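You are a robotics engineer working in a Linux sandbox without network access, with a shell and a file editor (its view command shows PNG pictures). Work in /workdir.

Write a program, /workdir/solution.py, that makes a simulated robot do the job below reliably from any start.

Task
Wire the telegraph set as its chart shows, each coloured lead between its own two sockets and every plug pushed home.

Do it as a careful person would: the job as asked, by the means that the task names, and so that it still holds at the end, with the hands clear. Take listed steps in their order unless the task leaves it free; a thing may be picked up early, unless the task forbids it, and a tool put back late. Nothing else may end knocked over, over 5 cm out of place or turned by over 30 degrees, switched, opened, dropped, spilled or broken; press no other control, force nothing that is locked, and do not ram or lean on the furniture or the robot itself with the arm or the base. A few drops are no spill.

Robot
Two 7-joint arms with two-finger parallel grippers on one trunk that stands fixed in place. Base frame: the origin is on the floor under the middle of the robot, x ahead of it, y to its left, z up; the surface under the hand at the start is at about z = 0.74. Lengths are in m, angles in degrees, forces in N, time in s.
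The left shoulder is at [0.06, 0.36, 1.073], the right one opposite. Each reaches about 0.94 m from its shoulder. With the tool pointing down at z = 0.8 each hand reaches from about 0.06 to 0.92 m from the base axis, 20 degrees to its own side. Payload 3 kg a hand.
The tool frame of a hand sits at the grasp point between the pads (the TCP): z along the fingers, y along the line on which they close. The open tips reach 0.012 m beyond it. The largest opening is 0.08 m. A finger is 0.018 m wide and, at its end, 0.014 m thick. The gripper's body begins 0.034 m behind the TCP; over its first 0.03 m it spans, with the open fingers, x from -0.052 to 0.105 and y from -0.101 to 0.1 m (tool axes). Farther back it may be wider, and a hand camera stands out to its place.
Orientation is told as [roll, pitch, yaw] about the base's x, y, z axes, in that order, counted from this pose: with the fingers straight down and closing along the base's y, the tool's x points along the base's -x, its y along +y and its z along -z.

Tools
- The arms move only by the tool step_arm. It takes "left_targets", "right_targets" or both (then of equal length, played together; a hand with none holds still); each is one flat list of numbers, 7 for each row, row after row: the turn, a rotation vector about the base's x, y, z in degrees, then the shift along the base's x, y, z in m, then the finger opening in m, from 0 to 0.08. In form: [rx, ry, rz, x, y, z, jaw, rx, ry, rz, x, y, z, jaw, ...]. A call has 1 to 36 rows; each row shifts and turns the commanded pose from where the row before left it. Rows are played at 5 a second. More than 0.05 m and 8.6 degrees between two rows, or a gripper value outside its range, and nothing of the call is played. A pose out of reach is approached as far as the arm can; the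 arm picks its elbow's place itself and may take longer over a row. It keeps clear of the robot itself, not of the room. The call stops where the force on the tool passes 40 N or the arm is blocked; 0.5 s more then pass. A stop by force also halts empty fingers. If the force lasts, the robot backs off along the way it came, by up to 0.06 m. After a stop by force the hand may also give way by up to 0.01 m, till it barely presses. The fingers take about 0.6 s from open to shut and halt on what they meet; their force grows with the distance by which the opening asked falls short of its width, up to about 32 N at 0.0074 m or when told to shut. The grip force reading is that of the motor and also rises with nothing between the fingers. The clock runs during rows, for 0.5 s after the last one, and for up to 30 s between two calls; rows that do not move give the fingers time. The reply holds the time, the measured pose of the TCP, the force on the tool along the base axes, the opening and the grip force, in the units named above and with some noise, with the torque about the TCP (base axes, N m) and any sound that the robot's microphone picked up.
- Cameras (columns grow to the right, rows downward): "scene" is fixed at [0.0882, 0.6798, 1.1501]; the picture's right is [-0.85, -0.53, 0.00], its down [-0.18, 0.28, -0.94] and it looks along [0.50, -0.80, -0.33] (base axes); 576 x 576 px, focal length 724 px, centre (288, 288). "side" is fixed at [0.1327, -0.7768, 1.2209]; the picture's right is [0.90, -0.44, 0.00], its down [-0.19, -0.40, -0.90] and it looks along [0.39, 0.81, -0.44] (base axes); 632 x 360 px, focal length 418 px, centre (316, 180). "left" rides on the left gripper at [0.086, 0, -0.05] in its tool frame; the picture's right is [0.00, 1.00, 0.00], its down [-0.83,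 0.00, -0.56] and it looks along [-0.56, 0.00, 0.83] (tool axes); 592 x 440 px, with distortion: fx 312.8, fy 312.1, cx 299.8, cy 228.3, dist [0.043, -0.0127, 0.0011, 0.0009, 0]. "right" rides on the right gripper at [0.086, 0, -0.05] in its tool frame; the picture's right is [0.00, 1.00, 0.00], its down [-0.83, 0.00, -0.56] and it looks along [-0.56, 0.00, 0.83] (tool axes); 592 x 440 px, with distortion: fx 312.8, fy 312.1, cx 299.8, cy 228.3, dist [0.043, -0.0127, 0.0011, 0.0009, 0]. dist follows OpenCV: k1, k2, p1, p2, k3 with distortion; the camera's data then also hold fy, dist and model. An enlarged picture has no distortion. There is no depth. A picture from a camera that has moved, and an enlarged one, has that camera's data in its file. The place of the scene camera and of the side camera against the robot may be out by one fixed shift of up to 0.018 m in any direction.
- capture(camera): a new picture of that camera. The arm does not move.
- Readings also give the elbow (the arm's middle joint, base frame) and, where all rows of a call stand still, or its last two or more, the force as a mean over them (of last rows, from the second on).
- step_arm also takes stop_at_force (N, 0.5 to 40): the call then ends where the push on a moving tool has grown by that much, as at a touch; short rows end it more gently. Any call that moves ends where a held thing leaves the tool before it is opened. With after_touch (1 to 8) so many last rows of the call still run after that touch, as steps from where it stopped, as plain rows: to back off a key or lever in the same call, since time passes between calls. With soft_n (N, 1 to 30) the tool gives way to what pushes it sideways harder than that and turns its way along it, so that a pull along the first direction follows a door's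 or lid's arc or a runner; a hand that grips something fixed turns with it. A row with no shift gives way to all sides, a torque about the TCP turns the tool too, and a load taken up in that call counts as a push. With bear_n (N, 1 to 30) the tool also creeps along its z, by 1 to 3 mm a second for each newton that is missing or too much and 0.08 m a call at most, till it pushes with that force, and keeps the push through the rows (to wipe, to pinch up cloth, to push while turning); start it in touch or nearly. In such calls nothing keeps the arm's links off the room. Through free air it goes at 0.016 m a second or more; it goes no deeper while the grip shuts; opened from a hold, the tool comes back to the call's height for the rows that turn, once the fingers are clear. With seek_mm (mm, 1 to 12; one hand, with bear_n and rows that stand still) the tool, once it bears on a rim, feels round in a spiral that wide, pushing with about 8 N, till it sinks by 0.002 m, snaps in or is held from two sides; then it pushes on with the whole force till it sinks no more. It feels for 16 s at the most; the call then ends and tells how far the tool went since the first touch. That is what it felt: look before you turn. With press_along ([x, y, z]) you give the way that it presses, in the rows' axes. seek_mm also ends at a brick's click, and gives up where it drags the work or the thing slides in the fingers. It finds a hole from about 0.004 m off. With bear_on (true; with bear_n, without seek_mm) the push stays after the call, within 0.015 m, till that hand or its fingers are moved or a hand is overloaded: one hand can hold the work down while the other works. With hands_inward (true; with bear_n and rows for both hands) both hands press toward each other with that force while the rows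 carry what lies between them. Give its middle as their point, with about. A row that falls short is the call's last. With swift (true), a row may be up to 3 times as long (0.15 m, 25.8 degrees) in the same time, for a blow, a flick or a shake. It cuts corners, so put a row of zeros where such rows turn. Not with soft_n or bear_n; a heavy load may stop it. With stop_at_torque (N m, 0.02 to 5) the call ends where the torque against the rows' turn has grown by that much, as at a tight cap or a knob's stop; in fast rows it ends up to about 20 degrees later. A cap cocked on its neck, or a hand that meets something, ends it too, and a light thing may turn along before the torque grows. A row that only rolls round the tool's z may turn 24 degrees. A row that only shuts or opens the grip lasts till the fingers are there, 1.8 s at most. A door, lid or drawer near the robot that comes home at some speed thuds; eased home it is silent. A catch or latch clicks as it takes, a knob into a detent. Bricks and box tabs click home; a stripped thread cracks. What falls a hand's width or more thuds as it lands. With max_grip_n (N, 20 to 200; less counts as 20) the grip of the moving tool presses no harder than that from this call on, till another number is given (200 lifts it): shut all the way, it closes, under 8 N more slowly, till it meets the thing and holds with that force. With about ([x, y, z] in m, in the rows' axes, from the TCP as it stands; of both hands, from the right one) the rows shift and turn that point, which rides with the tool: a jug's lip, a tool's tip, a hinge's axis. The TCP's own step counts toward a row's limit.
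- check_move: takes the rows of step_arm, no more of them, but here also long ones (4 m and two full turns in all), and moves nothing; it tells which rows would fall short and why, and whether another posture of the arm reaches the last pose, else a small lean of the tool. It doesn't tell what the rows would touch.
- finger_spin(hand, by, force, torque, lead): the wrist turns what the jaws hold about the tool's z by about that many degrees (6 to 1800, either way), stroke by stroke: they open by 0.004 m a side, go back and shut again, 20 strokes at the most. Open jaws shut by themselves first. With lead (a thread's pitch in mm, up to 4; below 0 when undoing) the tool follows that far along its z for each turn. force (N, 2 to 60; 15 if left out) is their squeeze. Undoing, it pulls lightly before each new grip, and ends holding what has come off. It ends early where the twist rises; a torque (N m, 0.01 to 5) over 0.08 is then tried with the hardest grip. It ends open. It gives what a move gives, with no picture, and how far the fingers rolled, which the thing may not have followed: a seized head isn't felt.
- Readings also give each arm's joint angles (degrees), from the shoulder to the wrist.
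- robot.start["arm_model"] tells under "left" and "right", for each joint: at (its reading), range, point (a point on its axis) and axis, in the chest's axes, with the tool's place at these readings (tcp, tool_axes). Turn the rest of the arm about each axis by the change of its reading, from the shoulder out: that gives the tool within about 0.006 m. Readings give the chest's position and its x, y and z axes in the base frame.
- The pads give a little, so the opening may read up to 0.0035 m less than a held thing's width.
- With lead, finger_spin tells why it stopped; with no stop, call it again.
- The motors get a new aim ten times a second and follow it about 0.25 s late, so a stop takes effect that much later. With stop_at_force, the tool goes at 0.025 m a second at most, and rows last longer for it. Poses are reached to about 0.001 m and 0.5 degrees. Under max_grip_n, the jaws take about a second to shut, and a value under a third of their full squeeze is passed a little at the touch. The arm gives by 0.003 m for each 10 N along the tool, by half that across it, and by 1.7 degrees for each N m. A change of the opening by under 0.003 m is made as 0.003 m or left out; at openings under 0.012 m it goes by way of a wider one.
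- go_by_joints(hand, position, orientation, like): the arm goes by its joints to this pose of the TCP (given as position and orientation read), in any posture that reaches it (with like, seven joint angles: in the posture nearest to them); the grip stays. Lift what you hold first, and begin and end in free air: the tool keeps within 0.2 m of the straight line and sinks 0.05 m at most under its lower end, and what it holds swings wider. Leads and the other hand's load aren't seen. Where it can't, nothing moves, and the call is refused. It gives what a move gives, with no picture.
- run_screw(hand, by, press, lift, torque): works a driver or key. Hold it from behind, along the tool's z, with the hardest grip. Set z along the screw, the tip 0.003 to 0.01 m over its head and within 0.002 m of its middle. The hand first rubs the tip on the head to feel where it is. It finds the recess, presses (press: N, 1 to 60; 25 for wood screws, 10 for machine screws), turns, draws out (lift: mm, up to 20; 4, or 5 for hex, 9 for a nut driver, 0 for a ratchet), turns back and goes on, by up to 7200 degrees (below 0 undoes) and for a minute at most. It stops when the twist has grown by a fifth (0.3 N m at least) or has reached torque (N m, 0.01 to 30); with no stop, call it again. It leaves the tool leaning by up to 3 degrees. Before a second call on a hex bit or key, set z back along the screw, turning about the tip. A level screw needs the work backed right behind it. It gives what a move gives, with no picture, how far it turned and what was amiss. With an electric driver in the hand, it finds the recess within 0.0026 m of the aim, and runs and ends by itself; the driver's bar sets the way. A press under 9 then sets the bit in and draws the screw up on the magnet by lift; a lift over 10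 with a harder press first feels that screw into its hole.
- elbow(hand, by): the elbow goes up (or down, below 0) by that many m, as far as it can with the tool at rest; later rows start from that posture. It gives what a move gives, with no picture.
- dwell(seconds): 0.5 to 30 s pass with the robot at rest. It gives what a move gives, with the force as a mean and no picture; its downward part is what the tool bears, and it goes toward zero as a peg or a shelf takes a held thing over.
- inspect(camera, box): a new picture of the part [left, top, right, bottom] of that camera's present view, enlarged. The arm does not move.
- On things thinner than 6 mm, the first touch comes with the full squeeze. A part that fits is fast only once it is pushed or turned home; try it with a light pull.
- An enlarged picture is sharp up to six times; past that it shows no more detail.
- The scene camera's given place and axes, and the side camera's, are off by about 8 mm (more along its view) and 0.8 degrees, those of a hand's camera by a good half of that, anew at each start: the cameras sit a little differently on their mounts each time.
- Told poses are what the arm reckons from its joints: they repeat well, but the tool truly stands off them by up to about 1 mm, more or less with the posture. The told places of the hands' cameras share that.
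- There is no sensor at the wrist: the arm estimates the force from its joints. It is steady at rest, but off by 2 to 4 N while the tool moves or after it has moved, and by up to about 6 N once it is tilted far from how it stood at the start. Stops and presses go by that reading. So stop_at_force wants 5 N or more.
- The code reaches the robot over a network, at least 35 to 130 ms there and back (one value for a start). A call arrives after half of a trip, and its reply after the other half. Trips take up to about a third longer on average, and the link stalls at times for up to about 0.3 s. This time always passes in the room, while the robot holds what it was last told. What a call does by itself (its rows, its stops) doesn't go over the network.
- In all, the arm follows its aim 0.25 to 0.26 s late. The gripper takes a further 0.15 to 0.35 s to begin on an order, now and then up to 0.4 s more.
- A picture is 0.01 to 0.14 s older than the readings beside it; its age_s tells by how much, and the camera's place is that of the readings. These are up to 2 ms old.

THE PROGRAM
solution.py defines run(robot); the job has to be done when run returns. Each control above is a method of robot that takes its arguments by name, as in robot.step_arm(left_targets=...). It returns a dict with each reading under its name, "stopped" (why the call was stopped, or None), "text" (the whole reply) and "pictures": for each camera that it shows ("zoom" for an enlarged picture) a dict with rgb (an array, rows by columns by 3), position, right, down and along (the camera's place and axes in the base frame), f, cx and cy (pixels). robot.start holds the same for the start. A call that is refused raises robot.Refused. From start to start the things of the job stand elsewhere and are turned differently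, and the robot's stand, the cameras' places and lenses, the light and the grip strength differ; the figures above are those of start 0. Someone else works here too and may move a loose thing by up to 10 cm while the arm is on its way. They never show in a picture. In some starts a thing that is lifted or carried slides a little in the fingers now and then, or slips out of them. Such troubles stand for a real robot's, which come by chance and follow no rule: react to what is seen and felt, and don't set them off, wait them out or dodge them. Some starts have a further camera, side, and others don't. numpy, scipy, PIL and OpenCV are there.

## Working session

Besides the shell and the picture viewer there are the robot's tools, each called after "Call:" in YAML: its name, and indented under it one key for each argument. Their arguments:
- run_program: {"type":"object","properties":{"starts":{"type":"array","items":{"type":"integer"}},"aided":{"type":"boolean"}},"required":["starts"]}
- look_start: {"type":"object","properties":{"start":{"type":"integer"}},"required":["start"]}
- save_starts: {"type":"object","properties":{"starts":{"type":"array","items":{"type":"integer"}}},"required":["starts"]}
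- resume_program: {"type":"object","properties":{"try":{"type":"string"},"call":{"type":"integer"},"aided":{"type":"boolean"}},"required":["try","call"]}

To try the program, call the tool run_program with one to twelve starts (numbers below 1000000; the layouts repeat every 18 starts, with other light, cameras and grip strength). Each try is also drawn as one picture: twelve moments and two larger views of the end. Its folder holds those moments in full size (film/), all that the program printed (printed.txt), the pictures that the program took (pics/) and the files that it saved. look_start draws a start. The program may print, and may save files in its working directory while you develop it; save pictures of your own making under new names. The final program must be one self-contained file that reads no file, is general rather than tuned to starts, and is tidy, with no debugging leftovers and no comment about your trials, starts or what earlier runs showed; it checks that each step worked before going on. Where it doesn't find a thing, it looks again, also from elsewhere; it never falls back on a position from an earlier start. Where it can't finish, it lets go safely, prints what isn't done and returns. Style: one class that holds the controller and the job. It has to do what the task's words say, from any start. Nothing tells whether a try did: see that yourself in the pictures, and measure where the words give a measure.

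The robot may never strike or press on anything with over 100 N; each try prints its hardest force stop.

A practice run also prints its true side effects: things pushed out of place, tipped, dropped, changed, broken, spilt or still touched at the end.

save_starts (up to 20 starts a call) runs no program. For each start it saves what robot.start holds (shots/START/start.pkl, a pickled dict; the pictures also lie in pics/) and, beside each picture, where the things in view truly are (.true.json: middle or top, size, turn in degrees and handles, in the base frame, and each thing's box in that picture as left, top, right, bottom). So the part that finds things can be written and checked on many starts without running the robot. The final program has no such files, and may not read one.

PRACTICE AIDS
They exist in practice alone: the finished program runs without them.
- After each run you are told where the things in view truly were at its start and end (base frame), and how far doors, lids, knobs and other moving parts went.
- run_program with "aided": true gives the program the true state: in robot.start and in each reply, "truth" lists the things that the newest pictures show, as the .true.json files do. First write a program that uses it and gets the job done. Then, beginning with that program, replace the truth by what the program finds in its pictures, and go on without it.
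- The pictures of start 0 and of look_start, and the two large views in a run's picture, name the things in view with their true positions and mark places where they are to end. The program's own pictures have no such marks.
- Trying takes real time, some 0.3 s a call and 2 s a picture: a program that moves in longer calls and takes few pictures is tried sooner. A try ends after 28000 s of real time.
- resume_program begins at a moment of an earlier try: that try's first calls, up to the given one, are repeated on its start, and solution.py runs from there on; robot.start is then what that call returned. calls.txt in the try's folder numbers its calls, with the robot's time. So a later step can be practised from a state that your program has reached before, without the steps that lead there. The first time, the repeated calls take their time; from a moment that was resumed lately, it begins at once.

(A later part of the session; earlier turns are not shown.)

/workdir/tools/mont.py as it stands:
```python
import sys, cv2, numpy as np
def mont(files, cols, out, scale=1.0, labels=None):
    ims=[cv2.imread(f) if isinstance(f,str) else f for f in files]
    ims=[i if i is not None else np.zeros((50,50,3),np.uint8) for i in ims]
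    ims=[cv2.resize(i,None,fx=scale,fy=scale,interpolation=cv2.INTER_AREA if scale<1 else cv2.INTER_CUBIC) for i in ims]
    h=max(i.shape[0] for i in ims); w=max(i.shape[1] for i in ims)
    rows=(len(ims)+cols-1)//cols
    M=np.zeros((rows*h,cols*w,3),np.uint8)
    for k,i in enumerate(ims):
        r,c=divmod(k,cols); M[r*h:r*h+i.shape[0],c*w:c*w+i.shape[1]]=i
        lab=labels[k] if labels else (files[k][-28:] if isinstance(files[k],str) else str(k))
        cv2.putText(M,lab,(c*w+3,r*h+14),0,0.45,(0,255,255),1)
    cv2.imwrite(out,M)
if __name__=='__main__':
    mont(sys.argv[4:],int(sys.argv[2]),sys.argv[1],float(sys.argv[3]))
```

```bash
cd /workdir && cat tools/heldshow.py; cat tools/heldset.py | head -40; cat tools/heldfit.py | head -30
```

```text
import sys,pickle; sys.path[:0]=['/workdir','/workdir/tools']
import numpy as np, cv2, solution as S
from mont import mont
def overlay(d,front=None,pitch=None):
    v=d['view']; front=d['front'] if front is None else front; pitch=d['pitch'] if pitch is None else pitch
    im=(255*(v.rgb/255.)**0.7).astype(np.uint8)[...,::-1].copy(); ax=S.pitched(pitch); a=np.radians(np.arange(0,360,12))
    o=np.outer(np.cos(a),S.pitched(pitch+90))+np.outer(np.sin(a),[0,1,0])
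    for c,r,col in ((front,.0069,(255,255,255)),(front-S.BARREL*ax,.0069,(255,255,0)),(front-(S.BARREL+S.SLEEVE)*ax,.0027,(255,0,255))):
        for p in S.project(v,c+r*o): cv2.circle(im,tuple(int(x) for x in p),2,col,-1)
    return im[20:,150:-150]
if __name__=='__main__':
    D=pickle.load(open('/workdir/tmp/held.pkl','rb'))
    sel=[d for d in D if d['pitch']<-24.5 or d['pitch']>-7]
    mont([overlay(d) for d in sel],8,'/workdir/tmp/m.png',0.6,[f"{d['name'][1:3]}.{d['name'][9:]} {d['pitch']:.0f}{'s' if d['snap'] else ''}" for d in sel])
# collects the logged close-ups of held plugs -> tmp/held.pkl
import sys,glob,re,pickle,os,types; sys.path.insert(0,'/workdir')
import numpy as np, cv2, solution as S
out=[]
for f in sorted(glob.glob('/workdir/runs/0[2-9]*/trace.txt')):
    d=os.path.dirname(f); run=os.path.basename(d)
    L=open(f).read().split('\n')
    if not any(l.startswith('< fit_held') for l in L): continue
    log=pickle.load(open(d+'/log.pkl','rb'))
    if os.path.exists(d+'/snaps.pkl'):
        sn=pickle.load(open(d+'/snaps.pkl','rb'))
        if not sn: continue
        st=pickle.loads(sn[max(sn)])
        if st['wanted'] is None: continue
    else: continue
    last=0
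    for i,l in enumerate(L):
        m=re.match(r'\s+#(\d+) ',l)
        if m: last=int(m.group(1))
        m=re.match(r'> insert \((\w+), (\d)',l)
        if m: hand,sock=m.group(1),int(m.group(2))
        m=re.match(r'< fit_held_plug \(\[(.*?)\], (.*?), (.*?)\)',l)
        if m and log[last][0]=='inspect':
            o=''
            for l2 in L[i+1:i+40]:
                if 'snap' in l2: o='snap'
                if l2.startswith(('< push_home','! ')): break
            p=dict(log[last][2]['pictures']['zoom']); p['rgb']=cv2.imdecode(p['rgb'],1)
            job=S.Wiring.__new__(S.Wiring); vars(job).update(st)
            job.robot=types.SimpleNamespace(inspect=lambda **k:{'pictures':{'zoom':p}})
            v=job.look(hand,[0,0,1,1]); v.told_centre,v.told_axes=job.camera[hand]; v.hand_turn=np.eye(3); v=S.remounted(v,job.mount[hand])
            out.append(dict(name=f'{run}:{last}',view=v,chroma=job.table_chroma[hand],colour=job.wanted[sock],front=np.array(m.group(1).split(),float),pitch=float(m.group(2)),snap=bool(o)))
pickle.dump(out,open('/workdir/tmp/held.pkl','wb')); print(len(out),out[0]['name'],out[0]['view'].rgb.shape)
import sys,pickle; sys.path[:0]=['/workdir','/workdir/tools']
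import numpy as np, cv2, solution as S, multiprocessing as mp
from heldshow import overlay; from mont import mont
cv2.setNumThreads(1)
D=pickle.load(open('/workdir/tmp/held.pkl','rb'))
def f(i): d=D[i]; return S.fit_held_plug(d['view'],d['chroma'],d['colour'])
if __name__=='__main__':
    R=mp.Pool(2).map(f,range(len(D))); pickle.dump(R,open('/workdir/tmp/heldfit.pkl','wb'))
    tip=lambda f,p:f+S.PIN*S.pitched(p)
    dz=np.array([(tip(r[0],r[1])-tip(d['front'],d['pitch']))*1000 for d,r in zip(D,R)]); dp=np.array([r[1]-d['pitch'] for d,r in zip(D,R)])
    print('tip z change',np.percentile(dz[:,2],[1,10,50,90,99]).round(2),'x',np.percentile(dz[:,0],[1,10,50,90,99]).round(2),'pitch',np.percentile(dp,[1,10,50,90,99]).round(1),'match min',min(r[2] for r in R))
    sel=[i for i in range(len(D)) if abs(dp[i])>3.5 or D[i]['name']=='042_start202:468']
    for i in sel: print(D[i]['name'],D[i]['snap'],round(D[i]['pitch'],1),'->',round(R[i][1],1),dz[i].round(1))
    mont([overlay(D[i],*R[i][:2]) for i in sel[:24]],8,'/workdir/tmp/m.png',0.6,[f"{D[i]['name'][1:3]}.{D[i]['name'][9:]} {R[i][1]:.0f}" for i in sel])
```

```bash
cd /workdir && ls && wc -l src/*.py && cat src/a_head.py
```

```text
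__pycache__
pics
runs
shots
solution.py
src
start0
tmp
tools
  281 src/a_head.py
  152 src/b_table.py
 1047 src/c_class.py
   94 src/z_dev.py
 1574 total
"""Wires the telegraph set as its chart shows.

The robot finds the set and calibrates both hand cameras on its sockets, reads the chart, and then
works lead by lead: it maps the table, lays a lead out anew if it cannot be lifted as it lies, lifts
it by both plugs and pushes them home.  It looks again after every step and goes on from what it
sees.  Lengths are in m, angles in degrees, forces in N.
"""

from collections import Counter, namedtuple
from itertools import combinations, product
from types import SimpleNamespace

import cv2
import numpy as np
from scipy.ndimage import median_filter
from scipy.optimize import least_squares, minimize
from scipy.sparse import coo_matrix
from scipy.sparse.csgraph import dijkstra
from scipy.spatial.transform import Rotation
from scipy.stats import theilslopes

SIDE = {"left": 1, "right": -1}
OTHER = {"left": "right", "right": "left"}
UP = np.array([0.0, 0.0, 1.0])

# The leads' colours, and their log(R/G), log(B/G) less that of the wooden table.
COLOURS = ("red", "yellow", "green", "blue")
CHROMA = np.array([[1.15, 0.2], [0.1, -1.4], [-1.05, -0.28], [-0.75, 1.13]])
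COLOUR_FLOOR = np.array([0.3, 0.25, 0.3, 0.48])
THIN_BOOST = np.array([0.2, 0.0, 0.3, 0.8])     # makes up for the colour that a thin cable loses in a soft picture

# The set.  Its frame lies in the middle of the row of sockets: x into the set, y to the left.
SOCKET_NAMES = ("BATTERY -", "BATTERY +", "KEY 1", "KEY 2", "NEEDLE 1", "NEEDLE 2", "SOUNDER 1", "SOUNDER 2")
BOX_PITCH = 0.130
SOCKET_Y = np.array([(1.5 - k // 2) * BOX_PITCH + (0.5 - k % 2) * 0.058 for k in range(8)])
SOCKET_HEIGHT = 0.034
SET_DEPTH, BOARD_HALF_WIDTH, BOXES_HALF_WIDTH = 0.125, 0.265, 0.252
BOX_TOP = 0.031
DIAL = np.array([0.047, -BOX_PITCH / 2, 0.09])      # a point high on the face of the needle's dial

# A lead.
PIN, BARREL, SLEEVE = 0.014, 0.026, 0.010
BARREL_RADIUS = 0.007
CABLE, LEAD = 0.43, 0.48
OVERHANG = 0.055       # of a hanging cable behind the hand that holds its plug
CABLE_TOP = 0.0045     # fingertips this high above the table do not catch a cable that lies on it

# Distance and height of the hand, in lead lengths, on its way to lay a hanging lead out straight.
LAYING_ARC = np.array([[0.0, 0.97], [0.25, 0.93], [0.46, 0.82], [0.71, 0.61], [0.9, 0.31], [0.98, 0.08]])

# The hand.
TILT = 12.0            # forward lean with a plug, which keeps the gripper's body off the set's top
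OPENING = 0.026
GRIP_BEHIND = 0.006    # of the TCP behind the middle of the barrel
TIP_DROP = 0.0136      # of the fingertips below the TCP
SAFE_HEIGHT = 0.18     # of the TCP above the table, clear of everything that stands on it
ARM_GIVE = 0.0003      # for each newton of push
FULL_PUSH = 26.0       # more than any plug needs to go home
REST_POSTURE = np.array([0.0, -28.0, 0.0, 158.0, 0.0, 50.0, 0.0])
PLUG_WIDTHS, CABLE_WIDTHS = (0.0112, 0.0145), (0.0008, 0.0075)

CELL = 0.001           # of the table maps
MOST_STEPS, MOST_PUSHES = 32, 3

Pose = namedtuple("Pose", "place yaw tilt")
Plug = namedtuple("Plug", "place yaw match")
Grip = namedtuple("Grip", "cost hand pose")
Push = namedtuple("Push", "snapped gap force")


# ---------------------------------------------------------------------------------- geometry

def heading(yaw):
    return np.array([np.cos(np.radians(yaw)), np.sin(np.radians(yaw)), 0.0])


def pitched(pitch):
    return np.array([np.cos(np.radians(pitch)), 0.0, np.sin(np.radians(pitch))])


def yaw_of(vector):
    return np.degrees(np.arctan2(vector[1], vector[0]))


def wrap(angle):
    return (angle + 180.0) % 360.0 - 180.0


def wrist_yaw(hand, yaw):
    """The yaw as this hand's wrist turns to it: farther inward than outward."""
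    return wrap(yaw + 10 * SIDE[hand]) - 10 * SIDE[hand]


def turn_of(pose):
    """Turn of a hand, whose frame has x ahead, y to the left and z up while the fingers point down."""
    return Rotation.from_euler("yz", [-pose.tilt, pose.yaw], degrees=True)


def shifted(pose, by):
    return pose._replace(place=pose.place + by)


def grid(*axes):
    return np.array(list(product(*axes)), float)


def spread(place, yaw, offsets):
    """Level offsets (ahead, to the left) from a place with a heading, as points."""
    return place + offsets[:, :1] * heading(yaw) + offsets[:, 1:] * heading(yaw + 90)


def set_points(set_pose, points):
    """Points of the set's frame in the base frame; set_pose is x, y, z, yaw and the slope of the row."""
    return set_pose[:3] + Rotation.from_euler("xz", set_pose[[4, 3]], degrees=True).apply(points)


def socket_places(set_pose):
    return set_points(set_pose, np.outer(SOCKET_Y, [0, 1, 0]))


# What the open fingers cover as seen from above, and the gripper's outline in the hand's frame.
FINGERS = grid(np.arange(-0.010, 0.0111, 0.003), np.arange(-0.028, 0.0281, 0.004))
CAMERA = grid(np.arange(-0.105, -0.02, 0.01), [-0.022, 0.0, 0.022], [0.1])
BODY = np.vstack([grid([-0.03, 0.0, 0.03], np.linspace(-0.101, 0.101, 15), [0.05]),
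                  grid([0.052], [-0.017, 0.017], [0.034]), CAMERA])

# Outlines of the set, and of a plug in a socket at its middle.
SET_CORNERS = np.vstack([grid([-0.002, SET_DEPTH], [-0.268, 0.268], [-SOCKET_HEIGHT, BOX_TOP]),
                         grid([0.03, 0.1], [-0.25, 0.25], [0.115])])
PLUG_CORNERS = grid([0, -BARREL - SLEEVE], [-0.01, 0.01], [-0.01, 0.01])


# ---------------------------------------------------------------------------------- pictures

def camera_axes(picture):
    left, _, right = np.linalg.svd(np.array([picture["right"], picture["down"], picture["along"]], float))
    return left @ right


def remounted(view, mount):
    """The view with a correction of its camera's mount: a shift and a turn in the hand's frame."""
    centre = view.told_centre + view.hand_turn @ mount[:3]
    axes = Rotation.from_rotvec(view.hand_turn @ mount[3:]).apply(view.told_axes)
    return SimpleNamespace(**{**vars(view), "centre": centre, "axes": axes})


def project(view, points):
    pixels = (points - view.centre) @ (view.lens @ view.axes).T
    return pixels[..., :2] / pixels[..., 2:]


def rectify(view, image, corner, across, down, size):
    """The image of a view on a plane grid with the given corner and steps."""
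    homography = view.lens @ view.axes @ np.column_stack([across, down, corner - view.centre])
    return cv2.warpPerspective(image, homography, size, flags=cv2.INTER_LINEAR | cv2.WARP_INVERSE_MAP)


def silhouette(view, points):
    """Mask of the convex body with these corners."""
    mask = np.zeros(view.rgb.shape[:2], np.uint8)
    cv2.fillConvexPoly(mask, cv2.convexHull(project(view, points).round().astype(np.int32)), 1)
    return mask


def disc(diameter):
    return cv2.getStructuringElement(cv2.MORPH_ELLIPSE, (diameter, diameter))


def opened(mask, diameter):
    """The mask without the parts that are thinner than diameter."""
    return cv2.morphologyEx(mask.astype(np.uint8), cv2.MORPH_OPEN, disc(diameter)) > 0


def pieces_of(mask, gap):
    """Numbers the connected pieces of a mask, bridging small gaps."""
    return cv2.connectedComponents(cv2.dilate(mask.astype(np.uint8), disc(gap)))[1]


def chroma_of(rgb):
    smooth = cv2.GaussianBlur(rgb.astype(np.float32), (0, 0), 0.6) + 4
    return np.log(smooth[..., [0, 2]] / smooth[..., [1]])


def colour_scores(rgb, table_chroma):
    """For each lead colour, how far a pixel's chroma lies on the way from the table's (0) to it (1)."""
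    chroma = chroma_of(rgb) - table_chroma
    scale = (CHROMA ** 2).sum(1)
    along, aside = chroma @ CHROMA.T / scale, chroma @ (CHROMA[:, ::-1] * [1, -1]).T / scale
    return (along - 0.7 * np.abs(aside)).astype(np.float32)


def colour_labels(scores):
    """Index of the lead colour that each pixel has, or -1."""
    excess = scores - COLOUR_FLOOR
    return np.where(excess.max(-1) > 0, excess.argmax(-1), -1)


def peak(response):
    """Height and place (column, row) of the maximum; a maximum on the border has no height."""
    _, height, _, (col, row) = cv2.minMaxLoc(response)
    if not (0 < col < response.shape[1] - 1 and 0 < row < response.shape[0] - 1):
        return 0.0, np.array([col, row], float)
    lines = response[row, col - 1:col + 2], response[row - 1:row + 2, col]
    return height, np.array([col, row]) + [0.5 * (a - c) / (a - 2 * b + c - 1e-9) for a, b, c in lines]


# ---------------------------------------------------------------------------------- the set and its chart

def search_set(view, socket_z):
    """Best match of the four light panels in a view, and the set's pose for it."""
    step = 0.004
    y, z = np.meshgrid(np.arange(-0.272, 0.2721, step), np.arange(0.040, -0.0281, -step))
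    across = np.clip((0.055 - np.abs(y % BOX_PITCH - BOX_PITCH / 2)) / step + 0.5, 0, 1) * (np.abs(y) < 2 * BOX_PITCH)
    panels = (across * np.clip((0.023 - np.abs(z - 0.0065)) / step + 0.5, 0, 1)).astype(np.float32)
    light = cv2.GaussianBlur(np.sqrt(view.rgb[..., 1].astype(np.float32)), (0, 0), 1.0)
    best = 0.0, None
    for yaw, x in product(np.arange(-36, 36.1, 2), np.arange(0.42, 0.92, 0.005)):
        left = heading(yaw + 90)
        corner = np.array([x, 0, socket_z + 0.040]) - 0.6 * left
        strip = rectify(view, light, corner, step * left, -step * UP, (301, len(panels)))
        response = cv2.matchTemplate(strip, panels, cv2.TM_CCOEFF_NORMED)[0]
        if response.max() > best[0]:
            middle = corner + (response.argmax() * step + 0.272) * left
            best = response.max(), np.array([middle[0], middle[1], socket_z, yaw, 0.0])
    return best


def find_rings(view, set_pose, sockets, reach):
    """Pixels of the brass rings that show within reach of where these sockets are expected."""
    step, half = 0.00025, 36
    radius = np.hypot(*np.mgrid[-half:half + 1, -half:half + 1]) * step
    ring = np.where(radius < 0.002, -0.2, np.clip((radius - 0.007) / 0.0005 + 0.5, 0, 1)).astype(np.float32)
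    light = view.rgb[..., 1:].astype(np.float32).sum(-1)
    margin = int(reach / step)
    size = 2 * (margin + half) + 1
    across, down = step * heading(set_pose[3] + 90), -step * UP
    found = {}
    for socket in sockets:
        place = socket_places(set_pose)[socket]
        patch = rectify(view, light, place - (margin + half) * (across + down), across, down, (size, size))
        match, (col, row) = peak(cv2.matchTemplate(patch, ring, cv2.TM_CCOEFF_NORMED))
        pixel = project(view, place + (col - margin) * across + (row - margin) * down)
        if match > 0.8 and np.all((pixel > 14) & (pixel < np.array(light.shape[::-1]) - 14)):
            found[socket] = pixel
    return found


def chart_dots(view, table_chroma):
    """Round dots of the leads' colours on light paper, as rows of column, row, radius and colour."""
    labels = colour_labels(colour_scores(view.rgb, table_chroma) - [0.0, 0.08, 0.0, 0.1])
    light = view.rgb.min(-1)
    paper = (labels < 0) & (light > 0.55 * cv2.dilate(light, disc(25))) & (light > 45)
    around = np.array([heading(angle)[:2] for angle in range(0, 360, 10)])
    dots = []
    for colour in range(len(COLOURS)):
        depth = cv2.distanceTransform((labels == colour).astype(np.uint8), cv2.DIST_L2, cv2.DIST_MASK_PRECISE)
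        tops = (depth >= cv2.dilate(depth, disc(15))) & (depth > 2.5)
        for centre in cv2.connectedComponentsWithStats(cv2.dilate(tops.astype(np.uint8), disc(5)))[3][1:]:
            radius = cv2.getRectSubPix(depth, (3, 3), tuple(centre)).max()
            cols, rows = (centre + around * (1.4 * radius + 2)).round().astype(int).T
            inside = (cols >= 0) & (cols < light.shape[1]) & (rows >= 0) & (rows < light.shape[0])
            if inside.all() and paper[rows, cols].mean() > 0.68:
                dots.append([*centre, radius, colour])
    return np.array(dots).reshape(-1, 4)


def read_chart(view, table_chroma):
    """Colour of each socket, from the chart's row of eight dots, or None."""
    dots = chart_dots(view, table_chroma)
    for first, last in combinations(dots[np.argsort(-dots[:, 0])], 2):
        span = last[:2] - first[:2]
        offsets = dots[:, :2] - first[:2]
        along, aside = offsets @ span / (span @ span), offsets @ [span[1], -span[0]] / (span @ span)
        in_row = (np.abs(aside) < 0.015) & (np.abs(along - 0.5) < 0.51)
        if in_row.sum() != 8:
            continue
        colours = dots[in_row, 3][np.argsort(along[in_row])].astype(int)
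        gaps = np.diff(np.sort(along[in_row]))
        if np.array_equal(np.bincount(colours), [2, 2, 2, 2]) and gaps.max() < 2.2 * gaps.min():
            return [int(colour) for colour in colours]
    return None
```

```bash
cd /workdir && cat tools/build.py && ls tools runs 2>/dev/null | head -100
```

```text
# build.py MODE [run:call [experiment.py]]
import sys, os, pickle, base64, zlib, py_compile
sys.path.insert(0,'/workdir/tools')
mode=sys.argv[1]
src="".join(open(f"/workdir/src/{n}.py").read() for n in ("a_head","b_table","c_class"))
if mode!="final":
    state=""
    if len(sys.argv)>2 and sys.argv[2]!='-':
        run,n=sys.argv[2].split(':'); n=int(n)
        if os.path.exists(f'/workdir/runs/{run}/snaps.pkl'):
            sn=pickle.load(open(f'/workdir/runs/{run}/snaps.pkl','rb')); s=pickle.loads(sn[max([k for k in sn if 0<k<=n] or [min(k for k in sn if k>0)])])
            if not [k for k in sn if 0<k<=n]:
                s['uppermost']=None; s['failed_grips']=[]; s['plugged']=set(); s['catches'].clear(); s['rearranged'].clear()
            import r2, types
            j=types.SimpleNamespace(plugged=set(),set_pose=s['set_pose']); r2.state_at(j,run,n); s['set_pose']=j.set_pose; s['plugged']|=j.plugged
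        else:
            import r2, numpy as np
            job=r2.prep(run); r2.state_at(job,run,n)
            s={k:v for k,v in vars(job).items() if k not in ("robot","table","look","move","views","readings")}
            s["pictures"]={h:{**p,"rgb":np.zeros(p["rgb"].shape,np.uint8)} for h,p in job.pictures.items() if h in ("left","right")}
        import collections
        s.setdefault('seated',set(s['plugged'])-set(int(x) for x in os.environ.get('UNSEATED',''))); s.setdefault('pushes',collections.Counter())
        print('state',s['set_pose'],s['plugged'],s['seated'])
        state=base64.b64encode(zlib.compress(pickle.dumps(s))).decode()
    src+=open("/workdir/src/z_dev.py").read().replace("@MODE@",mode).replace("@STATE@",state)
    if len(sys.argv)>3: src+="\n"+open(sys.argv[3]).read()
open("/workdir/solution.py","w").write(src)
py_compile.compile("/workdir/solution.py",doraise=True)
runs:
002_start0
003_start0
004_start0
005_start0
006_start0
007_start1
007_start10
007_start11
007_start12
007_start2
007_start3
007_start4
007_start5
007_start6
007_start7
007_start8
007_start9
008_start0
008_start13
008_start14
008_start15
008_start16
008_start17
009_start10
009_start7
010_start10
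010_start28
011_start1
011_start10
012_start0
012_start10
013_start1
013_start3
013_start5
013_start6
014_start1
014_start3
014_start5
014_start6
015_start6
016_start3
017_start3
018_start3
019_start10
019_start3
019_start5
019_start6
020_start10
020_start3
020_start5
020_start6
021_start19
021_start20
021_start25
021_start46
022_start46
023_start46
024_start46
025_start46
026_start46
027_start18
027_start22
027_start43
027_start64
028_start26
028_start27
028_start29
028_start30
028_start31
028_start32
028_start33
028_start34
029_start26
030_start26
031_start27
032_start30
033_start1008
033_start2002
033_start21
033_start23
033_start24
033_start3004
033_start35
033_start37
033_start38
033_start4005
033_start44
033_start5011
034_start100
034_start101
034_start102
034_start103
034_start104
034_start105
034_start106
034_start107
035_start100
035_start101
035_start102
```

```bash
cd /workdir && cat src/b_table.py && sed -n 1,330p src/c_class.py
```

```text
# ---------------------------------------------------------------------------------- the leads

def cells_of(table, points):
    """Rows and columns of points in a map of the table."""
    index = ((np.atleast_2d(points) - table.corner)[:, :2] / CELL).round().astype(int)
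    return tuple(np.clip(index, 0, np.array(table.labels.shape) - 1).T)


def place_of(table, cells):
    """Points for rows and columns of a map of the table."""
    return table.corner + CELL * np.asarray(cells, float) @ np.eye(3)[:2]


def distance_to(mask):
    return cv2.distanceTransform((~mask).astype(np.uint8), cv2.DIST_L2, 5) * CELL


def find_edge(view, corner):
    """How far ahead the wooden table begins beside the greyer floor, searched from corner on; or None."""
    strip = rectify(view, view.rgb, corner + [0, view.centre[1] - 0.25, 0], [0, CELL, 0], [CELL, 0, 0], (500, 260))
    first = np.argmax(np.mean(strip.max(-1) > 0, axis=1) > 0.9) + 3
    greyness = median_filter(np.median(chroma_of(strip[first:]) @ [-1, 1], axis=1), 31, mode="mirror")
    steps = np.flatnonzero(greyness[:-10] - greyness[10:] > 0.08)
    return corner[0] + CELL * (first + steps[-1]) if len(steps) else None


def fit_plug(table, colour, near):
    """The plug of this colour that best matches the map within 0.01 of a point."""
    ahead, aside = np.meshgrid(np.arange(-28, 19) * CELL, np.arange(-12, 13) * CELL)
    radius = np.interp(ahead, [-0.0235, -0.0225, -0.0135, -0.0125], [0.002, 0.00275, 0.004, BARREL_RADIUS])
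    inside = np.minimum(radius - np.abs(aside), BARREL / 2 - ahead)
    shape = np.clip(inside / 0.0015 + 0.5, 0, 1).astype(np.float32)
    score = np.clip(table.scores[..., colour], COLOUR_FLOOR[colour] - 0.2, 0.75).astype(np.float32)

    def matches(row, col, yaw, margin):
        cos, sin, _ = heading(yaw)
        turn = np.array([[sin, cos], [cos, -sin]])
        warp = np.column_stack([turn, [col, row] - turn @ [28 + margin, 12 + margin]])
        patch = cv2.warpAffine(score, warp, (47 + 2 * margin, 25 + 2 * margin),
                               flags=cv2.INTER_LINEAR | cv2.WARP_INVERSE_MAP, borderMode=cv2.BORDER_REPLICATE)
        return cv2.matchTemplate(patch, shape, cv2.TM_CCOEFF_NORMED)

    cell = (near - table.corner)[:2] / CELL
    yaw = max(range(0, 360, 12), key=lambda yaw: matches(*cell, yaw, 10).max())
    offset = np.array(cv2.minMaxLoc(matches(*cell, yaw, 10))[3]) - 10.0
    start = np.append(spread(np.append(cell, 0), yaw, offset[None])[0, :2], yaw)
    best = minimize(lambda x: -matches(*x, 0).item(), start, method="Nelder-Mead",
                    options={"initial_simplex": start + np.vstack([np.zeros(3), np.diag([1, 1, 5])]), "xatol": 0.05})
    return Plug(place_of(table, best.x[:2]), wrap(best.x[2]), -best.fun)


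def find_plugs(table, colour):
    """Loose plugs of a colour, the best matches first.  Each has a cable on it, or the set right behind it."""
    own = (table.labels == colour) & ~table.on_plugged
    filled = cv2.GaussianBlur(own.astype(np.float32), (0, 0), 5)
    tops = (filled > 0.5) & (filled >= cv2.dilate(filled, np.ones((21, 21), np.uint8)))
    pieces = pieces_of(table.labels >= 0, 5)
    thin = own & (filled < 0.45)
    barrel = grid(np.arange(-0.01, 0.011, 0.002), np.arange(-0.004, 0.005, 0.002))
    behind = grid(np.arange(-0.055, -0.02, 0.005), [-0.01, 0.0, 0.01])
    plugs = []
    for cell in cv2.connectedComponentsWithStats(tops.astype(np.uint8))[3][1:, ::-1]:
        plug = fit_plug(table, colour, place_of(table, cell))
        strength = np.median(table.scores[..., colour][cells_of(table, spread(plug.place, plug.yaw, barrel))])
        cable = place_of(table, np.argwhere(thin & (pieces == pieces[cells_of(table, plug.place)])))
        has_cable = (np.linalg.norm(cable - plug.place, axis=1) > 0.05).sum() > 15
        at_set = plug.match > 0.8 and table.on_set[cells_of(table, spread(plug.place, plug.yaw, behind))].any()
        is_new = all(np.linalg.norm(plug.place - other.place) > 0.011 for other in plugs)
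        if plug.match > 0.68 and strength > 0.52 and is_new and (has_cable or at_set):
            plugs.append(plug)
    plugs.sort(key=lambda plug: -plug.match)
    return [plug for plug in plugs if np.linalg.norm(plug.place - plugs[0].place) < LEAD + 0.02]


def trace_cable(table, colour, start, end=None):
    """Points every 0.005 along a cable from start to end, or else to the farthest place where it shows."""
    labels = table.labels[::2, ::2]
    own = np.clip(table.scores[::2, ::2, colour], 0, 1)
    cost = np.select([labels == colour, labels >= 0, ~table.open[::2, ::2]], [2.0 - own, 4.0, 6.0], 25.0)
    nodes = np.arange(cost.size).reshape(cost.shape)
    pairs = ((nodes[:, :-1], nodes[:, 1:], 1.0), (nodes[:-1], nodes[1:], 1.0),
             (nodes[:-1, :-1], nodes[1:, 1:], 1.414), (nodes[:-1, 1:], nodes[1:, :-1], 1.414))
    first, second = (np.concatenate([pair[k].ravel() for pair in pairs]) for k in (0, 1))
    weights = np.concatenate([(cost.flat[a] + cost.flat[b]).ravel() * length / 2 for a, b, length in pairs])

    def node(point):
        return nodes[tuple(index[0] // 2 for index in cells_of(table, point))]

    graph = coo_matrix((weights, (first, second)), shape=(cost.size, cost.size))
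    effort, before = dijkstra(graph, directed=False, indices=node(start), return_predecessors=True)
    if end is None:
        pieces = pieces_of(labels >= 0, 5).ravel()
        path = [np.argmax(effort * (labels.ravel() == colour) * (pieces == pieces[node(start)]))]
    else:
        path = [node(end)]
    while before[path[-1]] >= 0:
        path.append(before[path[-1]])
    points = place_of(table, 2 * np.column_stack(np.unravel_index(path[::-1], cost.shape)))
    points[2:-2] = (points[:-4] + points[1:-3] + points[2:-2] + points[3:-1] + points[4:])[:len(points[2:-2])] / 5
    length = np.append(0, np.cumsum(np.linalg.norm(np.diff(points, axis=0), axis=1)))
    stations = np.arange(0, (min(length[-1], LEAD) if end is None else length[-1]) + 0.002, 0.005)
    return np.column_stack([np.interp(stations, length, axis) for axis in points.T])


def fit_held_plug(view, table_chroma, colour):
    """Front of the barrel and upward pitch of a plug between the fingers, from a view in the hand's frame."""
    image = cv2.GaussianBlur(np.sqrt(view.rgb.astype(np.float32)), (0, 0), 1.5)
    slopes = np.stack([cv2.Sobel(image, cv2.CV_32F, *order, ksize=3) / 8 for order in ((1, 0), (0, 1))], -1)
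    own = cv2.blur((colour_labels(colour_scores(view.rgb, table_chroma)) == colour).astype(np.float32), (5, 5))

    def rim(centres, pitch, radius, angles):
        """Pixels on circles round the plug's axis, and the outward directions there."""
        angles = np.radians(angles)
        outward = np.outer(np.cos(angles), pitched(pitch + 90)) + np.outer(np.sin(angles), [0, 1, 0])
        pixels = project(view, centres[..., None, :] + radius * outward)
        normals = pixels - project(view, centres)[..., None, :]
        cols, rows = np.moveaxis(np.clip(pixels.round(), 0, np.array(own.shape[::-1]) - 1).astype(int), -1, 0)
        return (rows, cols), normals / np.linalg.norm(normals, axis=-1, keepdims=True)

    def edge(*circle):
        cells, normals = rim(*circle)
        contrast = np.linalg.norm(np.einsum("...cd,...d->...c", slopes[cells], normals), axis=-1)
        return (contrast / (contrast + 0.15)).mean(-1)

    def rear_match(rear, pitch):
        angles = np.linspace(-150, 150, 61)
        return edge(rear, pitch, 0.0069, angles) + 0.3 * own[rim(rear, pitch, 0.0056, angles)[0]].mean(-1)

    def pitch_match(rear, pitch):
        """How well the sleeve's end matches, and the barrel's front as far as it shows past its rear."""
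        front = rear + BARREL * pitched(pitch)
        front_row, rear_row = (project(view, end + 0.0069 * pitched(pitch + 90))[1] for end in (front, rear))
        shown = np.clip((front_row - rear_row - 5) / 5, 0, 1)
        sleeve = edge(rear - SLEEVE * pitched(pitch), pitch, 0.0026, np.linspace(-105, 105, 43))
        return 0.7 * sleeve + 0.5 * shown * (edge(front, pitch, 0.0069, np.linspace(-50, 50, 31)) - 0.5)

    def misfit(x):
        return -rear_match(x[:3] / 1000, x[3]) - pitch_match(x[:3] / 1000, x[3])

    rears = grid(np.arange(-20, 4.1, 0.8), np.arange(-2.8, 3, 0.4), np.arange(-16, 4.1, 0.4)) / 1000
    rear = rears[np.argmax(np.concatenate([rear_match(part, -TILT) for part in np.array_split(rears, 12)]))]
    fits = []
    for pitch in range(-33, 13, 3):
        start = np.append(rear * 1000, pitch)
        simplex = start + np.vstack([np.zeros(4), np.diag([0.6, 0.2, 0.3, 1.5])])
        fits.append(minimize(misfit, start, method="Nelder-Mead",
                             options={"initial_simplex": simplex, "xatol": 0.02, "fatol": 0.002}).x)
    best = min(fits, key=misfit)
    rear, pitch = best[:3] / 1000, best[3]
    return rear + BARREL * pitched(pitch), pitch, rear_match(rear, pitch)


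class Wiring:
    """The controller and the job.  A step that does not work out raises RuntimeError."""

    def __init__(self, robot):
        self.robot = robot
        self.readings = robot.start
        self.opening = dict.fromkeys(SIDE, OPENING)
        self.pictures = robot.start["pictures"]
        self.shoulder, self.camera, self.mount, self.table_chroma = {}, {}, {}, {}
        for hand in SIDE:
            picture, turn = self.pictures[hand], self.turn(hand).as_matrix()
            self.camera[hand] = (picture["position"] - self.pose(hand).place) @ turn, camera_axes(picture) @ turn
            self.shoulder[hand] = np.add(robot.start["chest position"], robot.start["arm_model"][hand]["point"][0])
            self.mount[hand] = np.zeros(6)
        self.table_z = 0.74
        self.edge = None                # how far ahead the table begins
        self.table = None               # the latest map of the table
        self.set_pose = None
        self.wanted = None              # the colour that each socket is to get
        self.plugged = set()            # sockets that have their plug
        self.seated = set()             # those of them in which it is known to be home
        self.pushes = Counter()         # socket: how often its plug has been pushed again
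        self.holding = {}               # hand: colour of the lead in it
        self.picked_at = {}             # hand: where it took that lead, or can safely put it back
        self.uppermost = None           # colour of a lead that has just been laid on top of all others
        self.failed_grips = []
        self.catches = Counter()        # colour: how often the lead has caught on something
        self.rearranged = Counter()     # colour: how often the lead has been moved about

    # ------------------------------------------------------------------------------ moving

    def turn(self, hand):
        return Rotation.from_euler("xyz", self.readings[hand + "_orientation"], degrees=True)

    def pose(self, hand):
        _, pitch, yaw = self.readings[hand + "_orientation"]
        return Pose(np.array(self.readings[hand + "_position"]), wrist_yaw(hand, yaw), -pitch)

    def height(self, hand):
        return self.pose(hand).place[2] - self.table_z

    def rest(self, hand):
        return Pose(np.array([0.42, 0.40 * SIDE[hand], self.table_z + 0.26]), 0.0, 0.0)

    def out_of_the_way(self, hand):
        return shifted(self.rest(hand), [-0.06, 0.2 * SIDE[hand], 0.02])

    def at_height(self, pose, height):
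        return shifted(pose, UP * (self.table_z + height - pose.place[2]))

    def at_set(self, ahead, left, up):
        return set_points(self.set_pose, [ahead, left, up])

    @property
    def set_yaw(self):
        return self.set_pose[3]

    @property
    def inward(self):
        """The way in which a plug goes into the set."""
        return heading(self.set_yaw)

    def rows(self, paths, step, angle):
        """Rows that take the hands through their poses together."""
        rows = {hand: [] for hand in paths}
        poses = {hand: self.pose(hand) for hand in paths}
        turns = {hand: self.turn(hand) for hand in paths}
        for goals in zip(*paths.values()):
            changes = {hand: [b - a for a, b in zip(poses[hand], goal)] for hand, goal in zip(paths, goals)}
            count = int(max(max(np.linalg.norm(way) / step, np.hypot(yaw, tilt) / angle)
                            for way, yaw, tilt in changes.values())) + 1
            for hand, _ in product(paths, range(count)):
                poses[hand] = Pose(*(now + change / count for now, change in zip(poses[hand], changes[hand])))
                twist = (turn_of(poses[hand]) * turns[hand].inv()).as_rotvec(degrees=True)
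                turns[hand] = turn_of(poses[hand])
                rows[hand].append([*twist, *(changes[hand][0] / count), self.opening[hand]])
        return rows

    @staticmethod
    def targets(rows, first=0):
        return {hand + "_targets": np.ravel(part[first:first + 36]).tolist() for hand, part in rows.items()}

    def move(self, paths, step=0.04, guard=None):
        """Takes the hands through their poses.  With guard, a push of that size ends the move: then False."""
        rows = self.rows(paths, step, 7.5)
        options = {"stop_at_force": guard} if guard else {}
        for first in range(0, len(next(iter(rows.values()))), 36):
            self.readings = self.robot.step_arm(**self.targets(rows, first), **options)
            stopped = self.readings["stopped"]
            if stopped and "left the tool" in stopped:
                raise RuntimeError("the lead has slipped out of the fingers")
            if stopped and guard:
                return False
            if stopped:
                raise RuntimeError("the arm was stopped on its way")
        for hand, path in paths.items():
            pose = self.pose(hand)
            if np.linalg.norm(pose.place - path[-1].place) > 0.012 or abs(pose.yaw - path[-1].yaw) > 5:
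                raise RuntimeError(f"the {hand} arm fell short")
        return True

    def nudge(self, hand, shift=(0.0, 0.0, 0.0), **options):
        """Shifts the commanded pose, so that a hand that bears on something pushes harder."""
        rows = [[0.0, 0.0, 0.0, *part, self.opening[hand]] for part in (shift, np.zeros(3))]
        self.readings = self.robot.step_arm(**self.targets({hand: rows}), **options)

    def set_fingers(self, hand, opening):
        self.opening[hand] = opening
        self.nudge(hand)

    def grips_within(self, hand, widths):
        return widths[0] < self.readings[hand + "_opening"] < widths[1]

    def can_move(self, paths):
        return "fall short" not in self.robot.check_move(**self.targets(self.rows(paths, 1.0, 45.0)))["text"]

    def within_reach(self, hand, pose):
        """A quick and rough test of the arm's length and its wrist's range."""
        arm = (pose.place - 0.04 * heading(pose.yaw) - self.shoulder[hand])[:2]
        return 0.3 < np.linalg.norm(arm) < 0.785 and -200 < SIDE[hand] * (pose.yaw - yaw_of(arm)) < 150

    def rise(self, hands):
        """Draws the hands up along their fingers, out of whatever they are next to."""
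        paths = {}
        for hand in hands:
            pose, missing = self.pose(hand), max(0.0, SAFE_HEIGHT - self.height(hand))
            first = shifted(pose, turn_of(pose).apply(UP) * min(missing, 0.05))
            paths[hand] = [first, shifted(first, UP * max(0.0, missing - 0.05))]
        self.move(paths)

    def touch_down(self, hand, pose, lift=0.001, least=0.0):
        """Lowers the hand at pose till it touches, and eases off by lift, with the tips at least so high.

        Tells whether the touch came at the table or on a cable that lies flat.
        """
        self.move({hand: [self.at_height(pose, 0.06)]})
        missed = (self.move({hand: [self.at_height(pose, TIP_DROP + 0.007)]}, step=0.004, guard=8)
                  and self.move({hand: [self.at_height(pose, TIP_DROP - 0.007)]}, step=0.001, guard=6))
        touch = self.height(hand) - TIP_DROP
        self.move({hand: [self.at_height(pose, TIP_DROP + max(touch + lift, least))]})
        return touch < 0.0065 and not missed

    def park(self):
        """Brings the arms to rest, and back into the posture from which they reach best."""
        paths = {hand: [self.rest(hand)] for hand in SIDE}
        by_rows = self.can_move(paths) and self.move(paths)
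        for hand in SIDE:
            if not by_rows or np.abs(self.readings[hand + "_joint angles"] - REST_POSTURE).max() > 35:
                self.readings = self.robot.go_by_joints(hand=hand, position=self.rest(hand).place.tolist(),
                                                        orientation=[0.0, 0.0, 0.0], like=REST_POSTURE.tolist())

    # ------------------------------------------------------------------------------ looking

    def aimed(self, hand, target, distance, yaw, elevation):
        """The pose in which the hand's camera looks at target, so steeply and from so far."""
        centre, axes = self.camera[hand]
        pose = Pose(target, yaw, np.degrees(np.arcsin(-axes[2, 2])) - elevation)
        return shifted(pose, -turn_of(pose).apply(centre + distance * axes[2]))

    def look_down_on(self, targets, distance, yaw, elevation):
        """Points the hands' cameras at their targets, less steeply if the arms do not reach so far."""
        for flatter in (0, 8, 16, 24):
            paths = {hand: [self.aimed(hand, target, distance, yaw, elevation - flatter)]
                     for hand, target in targets.items()}
            if self.can_move(paths):
                break
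        self.move(paths)

    def look(self, hand, box=None):
        """A view from the hand's camera, or an enlarged one of a box in its picture."""
        if box is None:
            picture = self.robot.capture(camera=hand)["pictures"][hand]
        else:
            picture = self.robot.inspect(camera=hand, box=box)["pictures"]["zoom"]
        lens = np.array([[picture["f"], 0, picture["cx"] - 0.5],
                         [0, picture.get("fy", picture["f"]), picture["cy"] - 0.5], [0, 0, 1]])
        rgb = np.ascontiguousarray(picture["rgb"], np.uint8)
        if "dist" in picture:
            distortion = np.array(picture["dist"])
            maps = cv2.initUndistortRectifyMap(lens, distortion, None, lens, rgb.shape[1::-1], cv2.CV_32F)
            rgb = cv2.remap(rgb, *maps, cv2.INTER_LINEAR, borderMode=cv2.BORDER_REPLICATE)
        axes = camera_axes(picture)
        view = SimpleNamespace(hand=hand, rgb=rgb, lens=lens, told_centre=np.array(picture["position"]),
                               told_axes=axes, hand_turn=axes.T @ self.camera[hand][1])
        return remounted(view, self.mount[hand])

    def look_closely(self, hand, target, half_width):
        """An enlarged view that reaches half_width to either side of target."""
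        picture = self.pictures[hand]
        centre, axes = self.camera[hand]
        seen = axes @ (self.turn(hand).inv().apply(target - self.pose(hand).place) - centre - self.mount[hand][:3])
        size = np.array(picture["rgb"].shape[1::-1])
        half = np.minimum(picture["f"] * half_width / seen[2] * np.array([1.0, 0.75]), size / 2)
        middle = np.clip(picture["f"] * seen[:2] / seen[2] + [picture["cx"], picture["cy"]], half, size - half)
        return self.look(hand, [int(edge) for edge in (*(middle - half), *(middle + half))])

    # ------------------------------------------------------------------------------ the set and its chart

    def free_sockets(self):
        return [socket for socket in range(8) if socket not in self.plugged]

    def sockets_for(self, colour):
        """The sockets that still wait for a plug of this colour."""
        return [socket for socket in self.free_sockets() if self.wanted[socket] == colour]

    def sockets_with(self, colour):
        return [socket for socket in self.plugged if self.wanted[socket] == colour]

    def fit_set(self, views, reach, leeway, calibrate=False):
        """Fits the set's pose to the rings in the views, and with calibrate the cameras' mounts too.

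        Gives the pose and, for each view, the sockets whose rings agree with it.
        """
        views = [remounted(view, self.mount[view.hand]) for view in views]
        rings = [find_rings(view, self.set_pose, set(range(8)) - self.seated, reach) for view in views]
        start = np.concatenate([self.set_pose, *self.mount.values(), np.zeros(3 * len(views))])
        mount_leeway = np.repeat([0.02, 0.03], 3) * (1.0 if calibrate else 1e-4)
        scale = np.concatenate([leeway, mount_leeway, mount_leeway, np.full(3 * len(views), 0.0004)])

        def misses(x):
            values = start + x * scale
            mounts, places = dict(zip(SIDE, values[5:17].reshape(2, 6))), socket_places(values[:5])
            return [project(remounted(view, mounts[view.hand]), places[list(seen)] + jitter)
                    - np.reshape(list(seen.values()), (-1, 2))
                    for view, seen, jitter in zip(views, rings, values[17:].reshape(-1, 3))]

        def residuals(x):
            errors = np.concatenate(misses(x)).ravel() / 0.25
            return np.append(errors / (1 + errors ** 2 / 9) ** 0.25, x)

        x = least_squares(residuals, np.zeros(len(start))).x
        if calibrate:
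            self.mount = dict(zip(SIDE, (start + x * scale)[5:17].reshape(2, 6)))
        agreeing = [[socket for socket, miss in zip(seen, errors) if np.linalg.norm(miss) < 1.5]
                    for seen, errors in zip(rings, misses(x))]
        return (start + x * scale)[:5], agreeing

    def search_for_set(self):
        """The set's rough pose, wherever it stands."""
        socket_z = self.table_z + SOCKET_HEIGHT
        for hand, y, distance in (("left", 0, 0.48), ("right", -0.15, 0.48), ("left", 0.2, 0.48), ("right", 0, 0.55)):
            pose = self.aimed(hand, np.array([0.67, y, socket_z]), distance, 0.0, 42.0)
            self.move({hand: [pose], OTHER[hand]: [self.rest(OTHER[hand])]})
            match, set_pose = search_set(self.look(hand), socket_z)
            if match > 0.55:
                return set_pose
        raise RuntimeError("the telegraph set is not to be seen")

    def view_set(self, distance=0.32, yaw=0.0, elevation=45.0):
        """Both hands look at their half of the set's front."""
        self.move({hand: [self.aimed(hand, self.at_set(0, 0.16 * side, 0), distance, self.set_yaw + yaw, elevation)]
                   for hand, side in SIDE.items()})
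        return [self.look(hand) for hand in SIDE]

    def calibrate(self):
        """Finds the cameras' mounts, the set's pose and the table's height, colour and edge from views all round."""
        self.mount = {hand: np.zeros(6) for hand in SIDE}
        self.set_pose = self.search_for_set()
        views = self.view_set()
        for view in views:
            patch = rectify(view, view.rgb, self.at_set(-0.14, 0.16 * SIDE[view.hand] - 0.12, -SOCKET_HEIGHT),
                            0.002 * heading(self.set_yaw + 90), 0.002 * self.inward, (120, 60))
            self.table_chroma[view.hand] = np.median(chroma_of(patch).reshape(-1, 2), axis=0)
        for stance in ((0.25, 35.0, 42.0), (0.24, 0.0, 65.0), (0.25, -35.0, 42.0), (0.23, 0.0, 32.0)):
            views += self.view_set(*stance)
        for reach in (0.024, 0.024, 0.006):
            self.set_pose, rings = self.fit_set(views, reach, [0.03, 0.03, 0.01, 3.0, 0.5], calibrate=True)
        if min(sum(map(len, rings[0::2])), sum(map(len, rings[1::2]))) < 12:
            raise RuntimeError("too few sockets show to calibrate the cameras")
        self.table_z = socket_places(self.set_pose)[:, 2].min() - SOCKET_HEIGHT
        self.edge = self.measure_edge()

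    def measure_edge(self):
        """Looks down at the table's front edge; if it does not show, only a strip before the set is trusted."""
        x = self.set_pose[0]
        targets = {hand: np.array([x - 0.14, 0.2 * side, self.table_z]) for hand, side in SIDE.items()}
        self.look_down_on(targets, 0.4, 0.0, 82.0)
        found = [find_edge(self.look(hand), np.array([x - 0.42, 0.0, self.table_z])) for hand in SIDE]
        return min((edge for edge in found if edge), default=x - 0.25)

    def check_set(self):
        """Measures the set's pose anew, searching for it if need be, and notes which sockets have their plug."""
        for reach, leeway in ((0.008, [0.005, 0.005, 0.002, 1.0, 0.3]), (0.022, [0.015, 0.015, 0.001, 1.5, 0.1])):
            set_pose, rings = self.fit_set(self.view_set(), reach, leeway)
            self.plugged.difference_update(*rings)
            hidden = set(self.free_sockets()).difference(*rings)
            if len(hidden) <= 0.35 * len(self.free_sockets()):
                self.set_pose = set_pose
                break
            found = self.search_for_set()
            if np.linalg.norm(found[:3] - self.set_pose[:3]) > 0.012 or abs(found[3] - self.set_yaw) > 2.5:
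                self.set_pose = found
        if hidden:
            self.plugged |= hidden.intersection(self.plug_gaps())

    def find_chart(self):
        """Reads the chart behind the set, from other places too if the first view does not do."""
        near = "left" if self.set_pose[1] > 0 else "right"
        far = OTHER[near]
        stances = ((near, 0.0, 0.5, 0.27), (far, 0.1, 0.45, 0.25), (near, 0.15, 0.45, 0.27),
                   (far, 0.3, 0.5, 0.3), (near, 0.35, 0.5, 0.3), (near, 0.0, 0.4, 0.4))
        for hand, aside, distance, half_width in stances:
            target = self.at_set(0.26, aside * SIDE[hand], 0.15)
            pose = self.aimed(hand, target, distance, -8.0 * SIDE[hand], 24.0)
            paths = {hand: [pose], OTHER[hand]: [self.rest(OTHER[hand])]}
            if self.can_move(paths):
                self.move(paths)
                self.wanted = read_chart(self.look_closely(hand, target, half_width), self.table_chroma[hand])
                if self.wanted:
                    return
        raise RuntimeError("the chart cannot be read")

    # ------------------------------------------------------------------------------ the table

    def masks(self, view, whole):
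        """Where a view shows the set and the plugs in it, if it holds the whole set, and where no finger hides it."""
        tool = view.told_centre - view.hand_turn @ self.camera[view.hand][0]
        tips, roots = self.opening[view.hand] / 2 + np.array([0.016, 0.034])
        fingers = np.vstack([grid([-0.011, 0.011], [-tips, tips], [-0.014]),
                             grid([-0.014, 0.014], [-roots, roots], [0.03])])
        hidden = silhouette(view, tool + fingers @ view.hand_turn.T)
        on_set, on_plugged = np.zeros_like(hidden), np.zeros_like(hidden)
        if whole:
            on_set = silhouette(view, set_points(self.set_pose, SET_CORNERS))
            for socket in self.plugged:
                on_plugged |= silhouette(view, set_points(self.set_pose, PLUG_CORNERS + [0, SOCKET_Y[socket], 0]))
        return on_set, on_plugged, 1 - hidden
```

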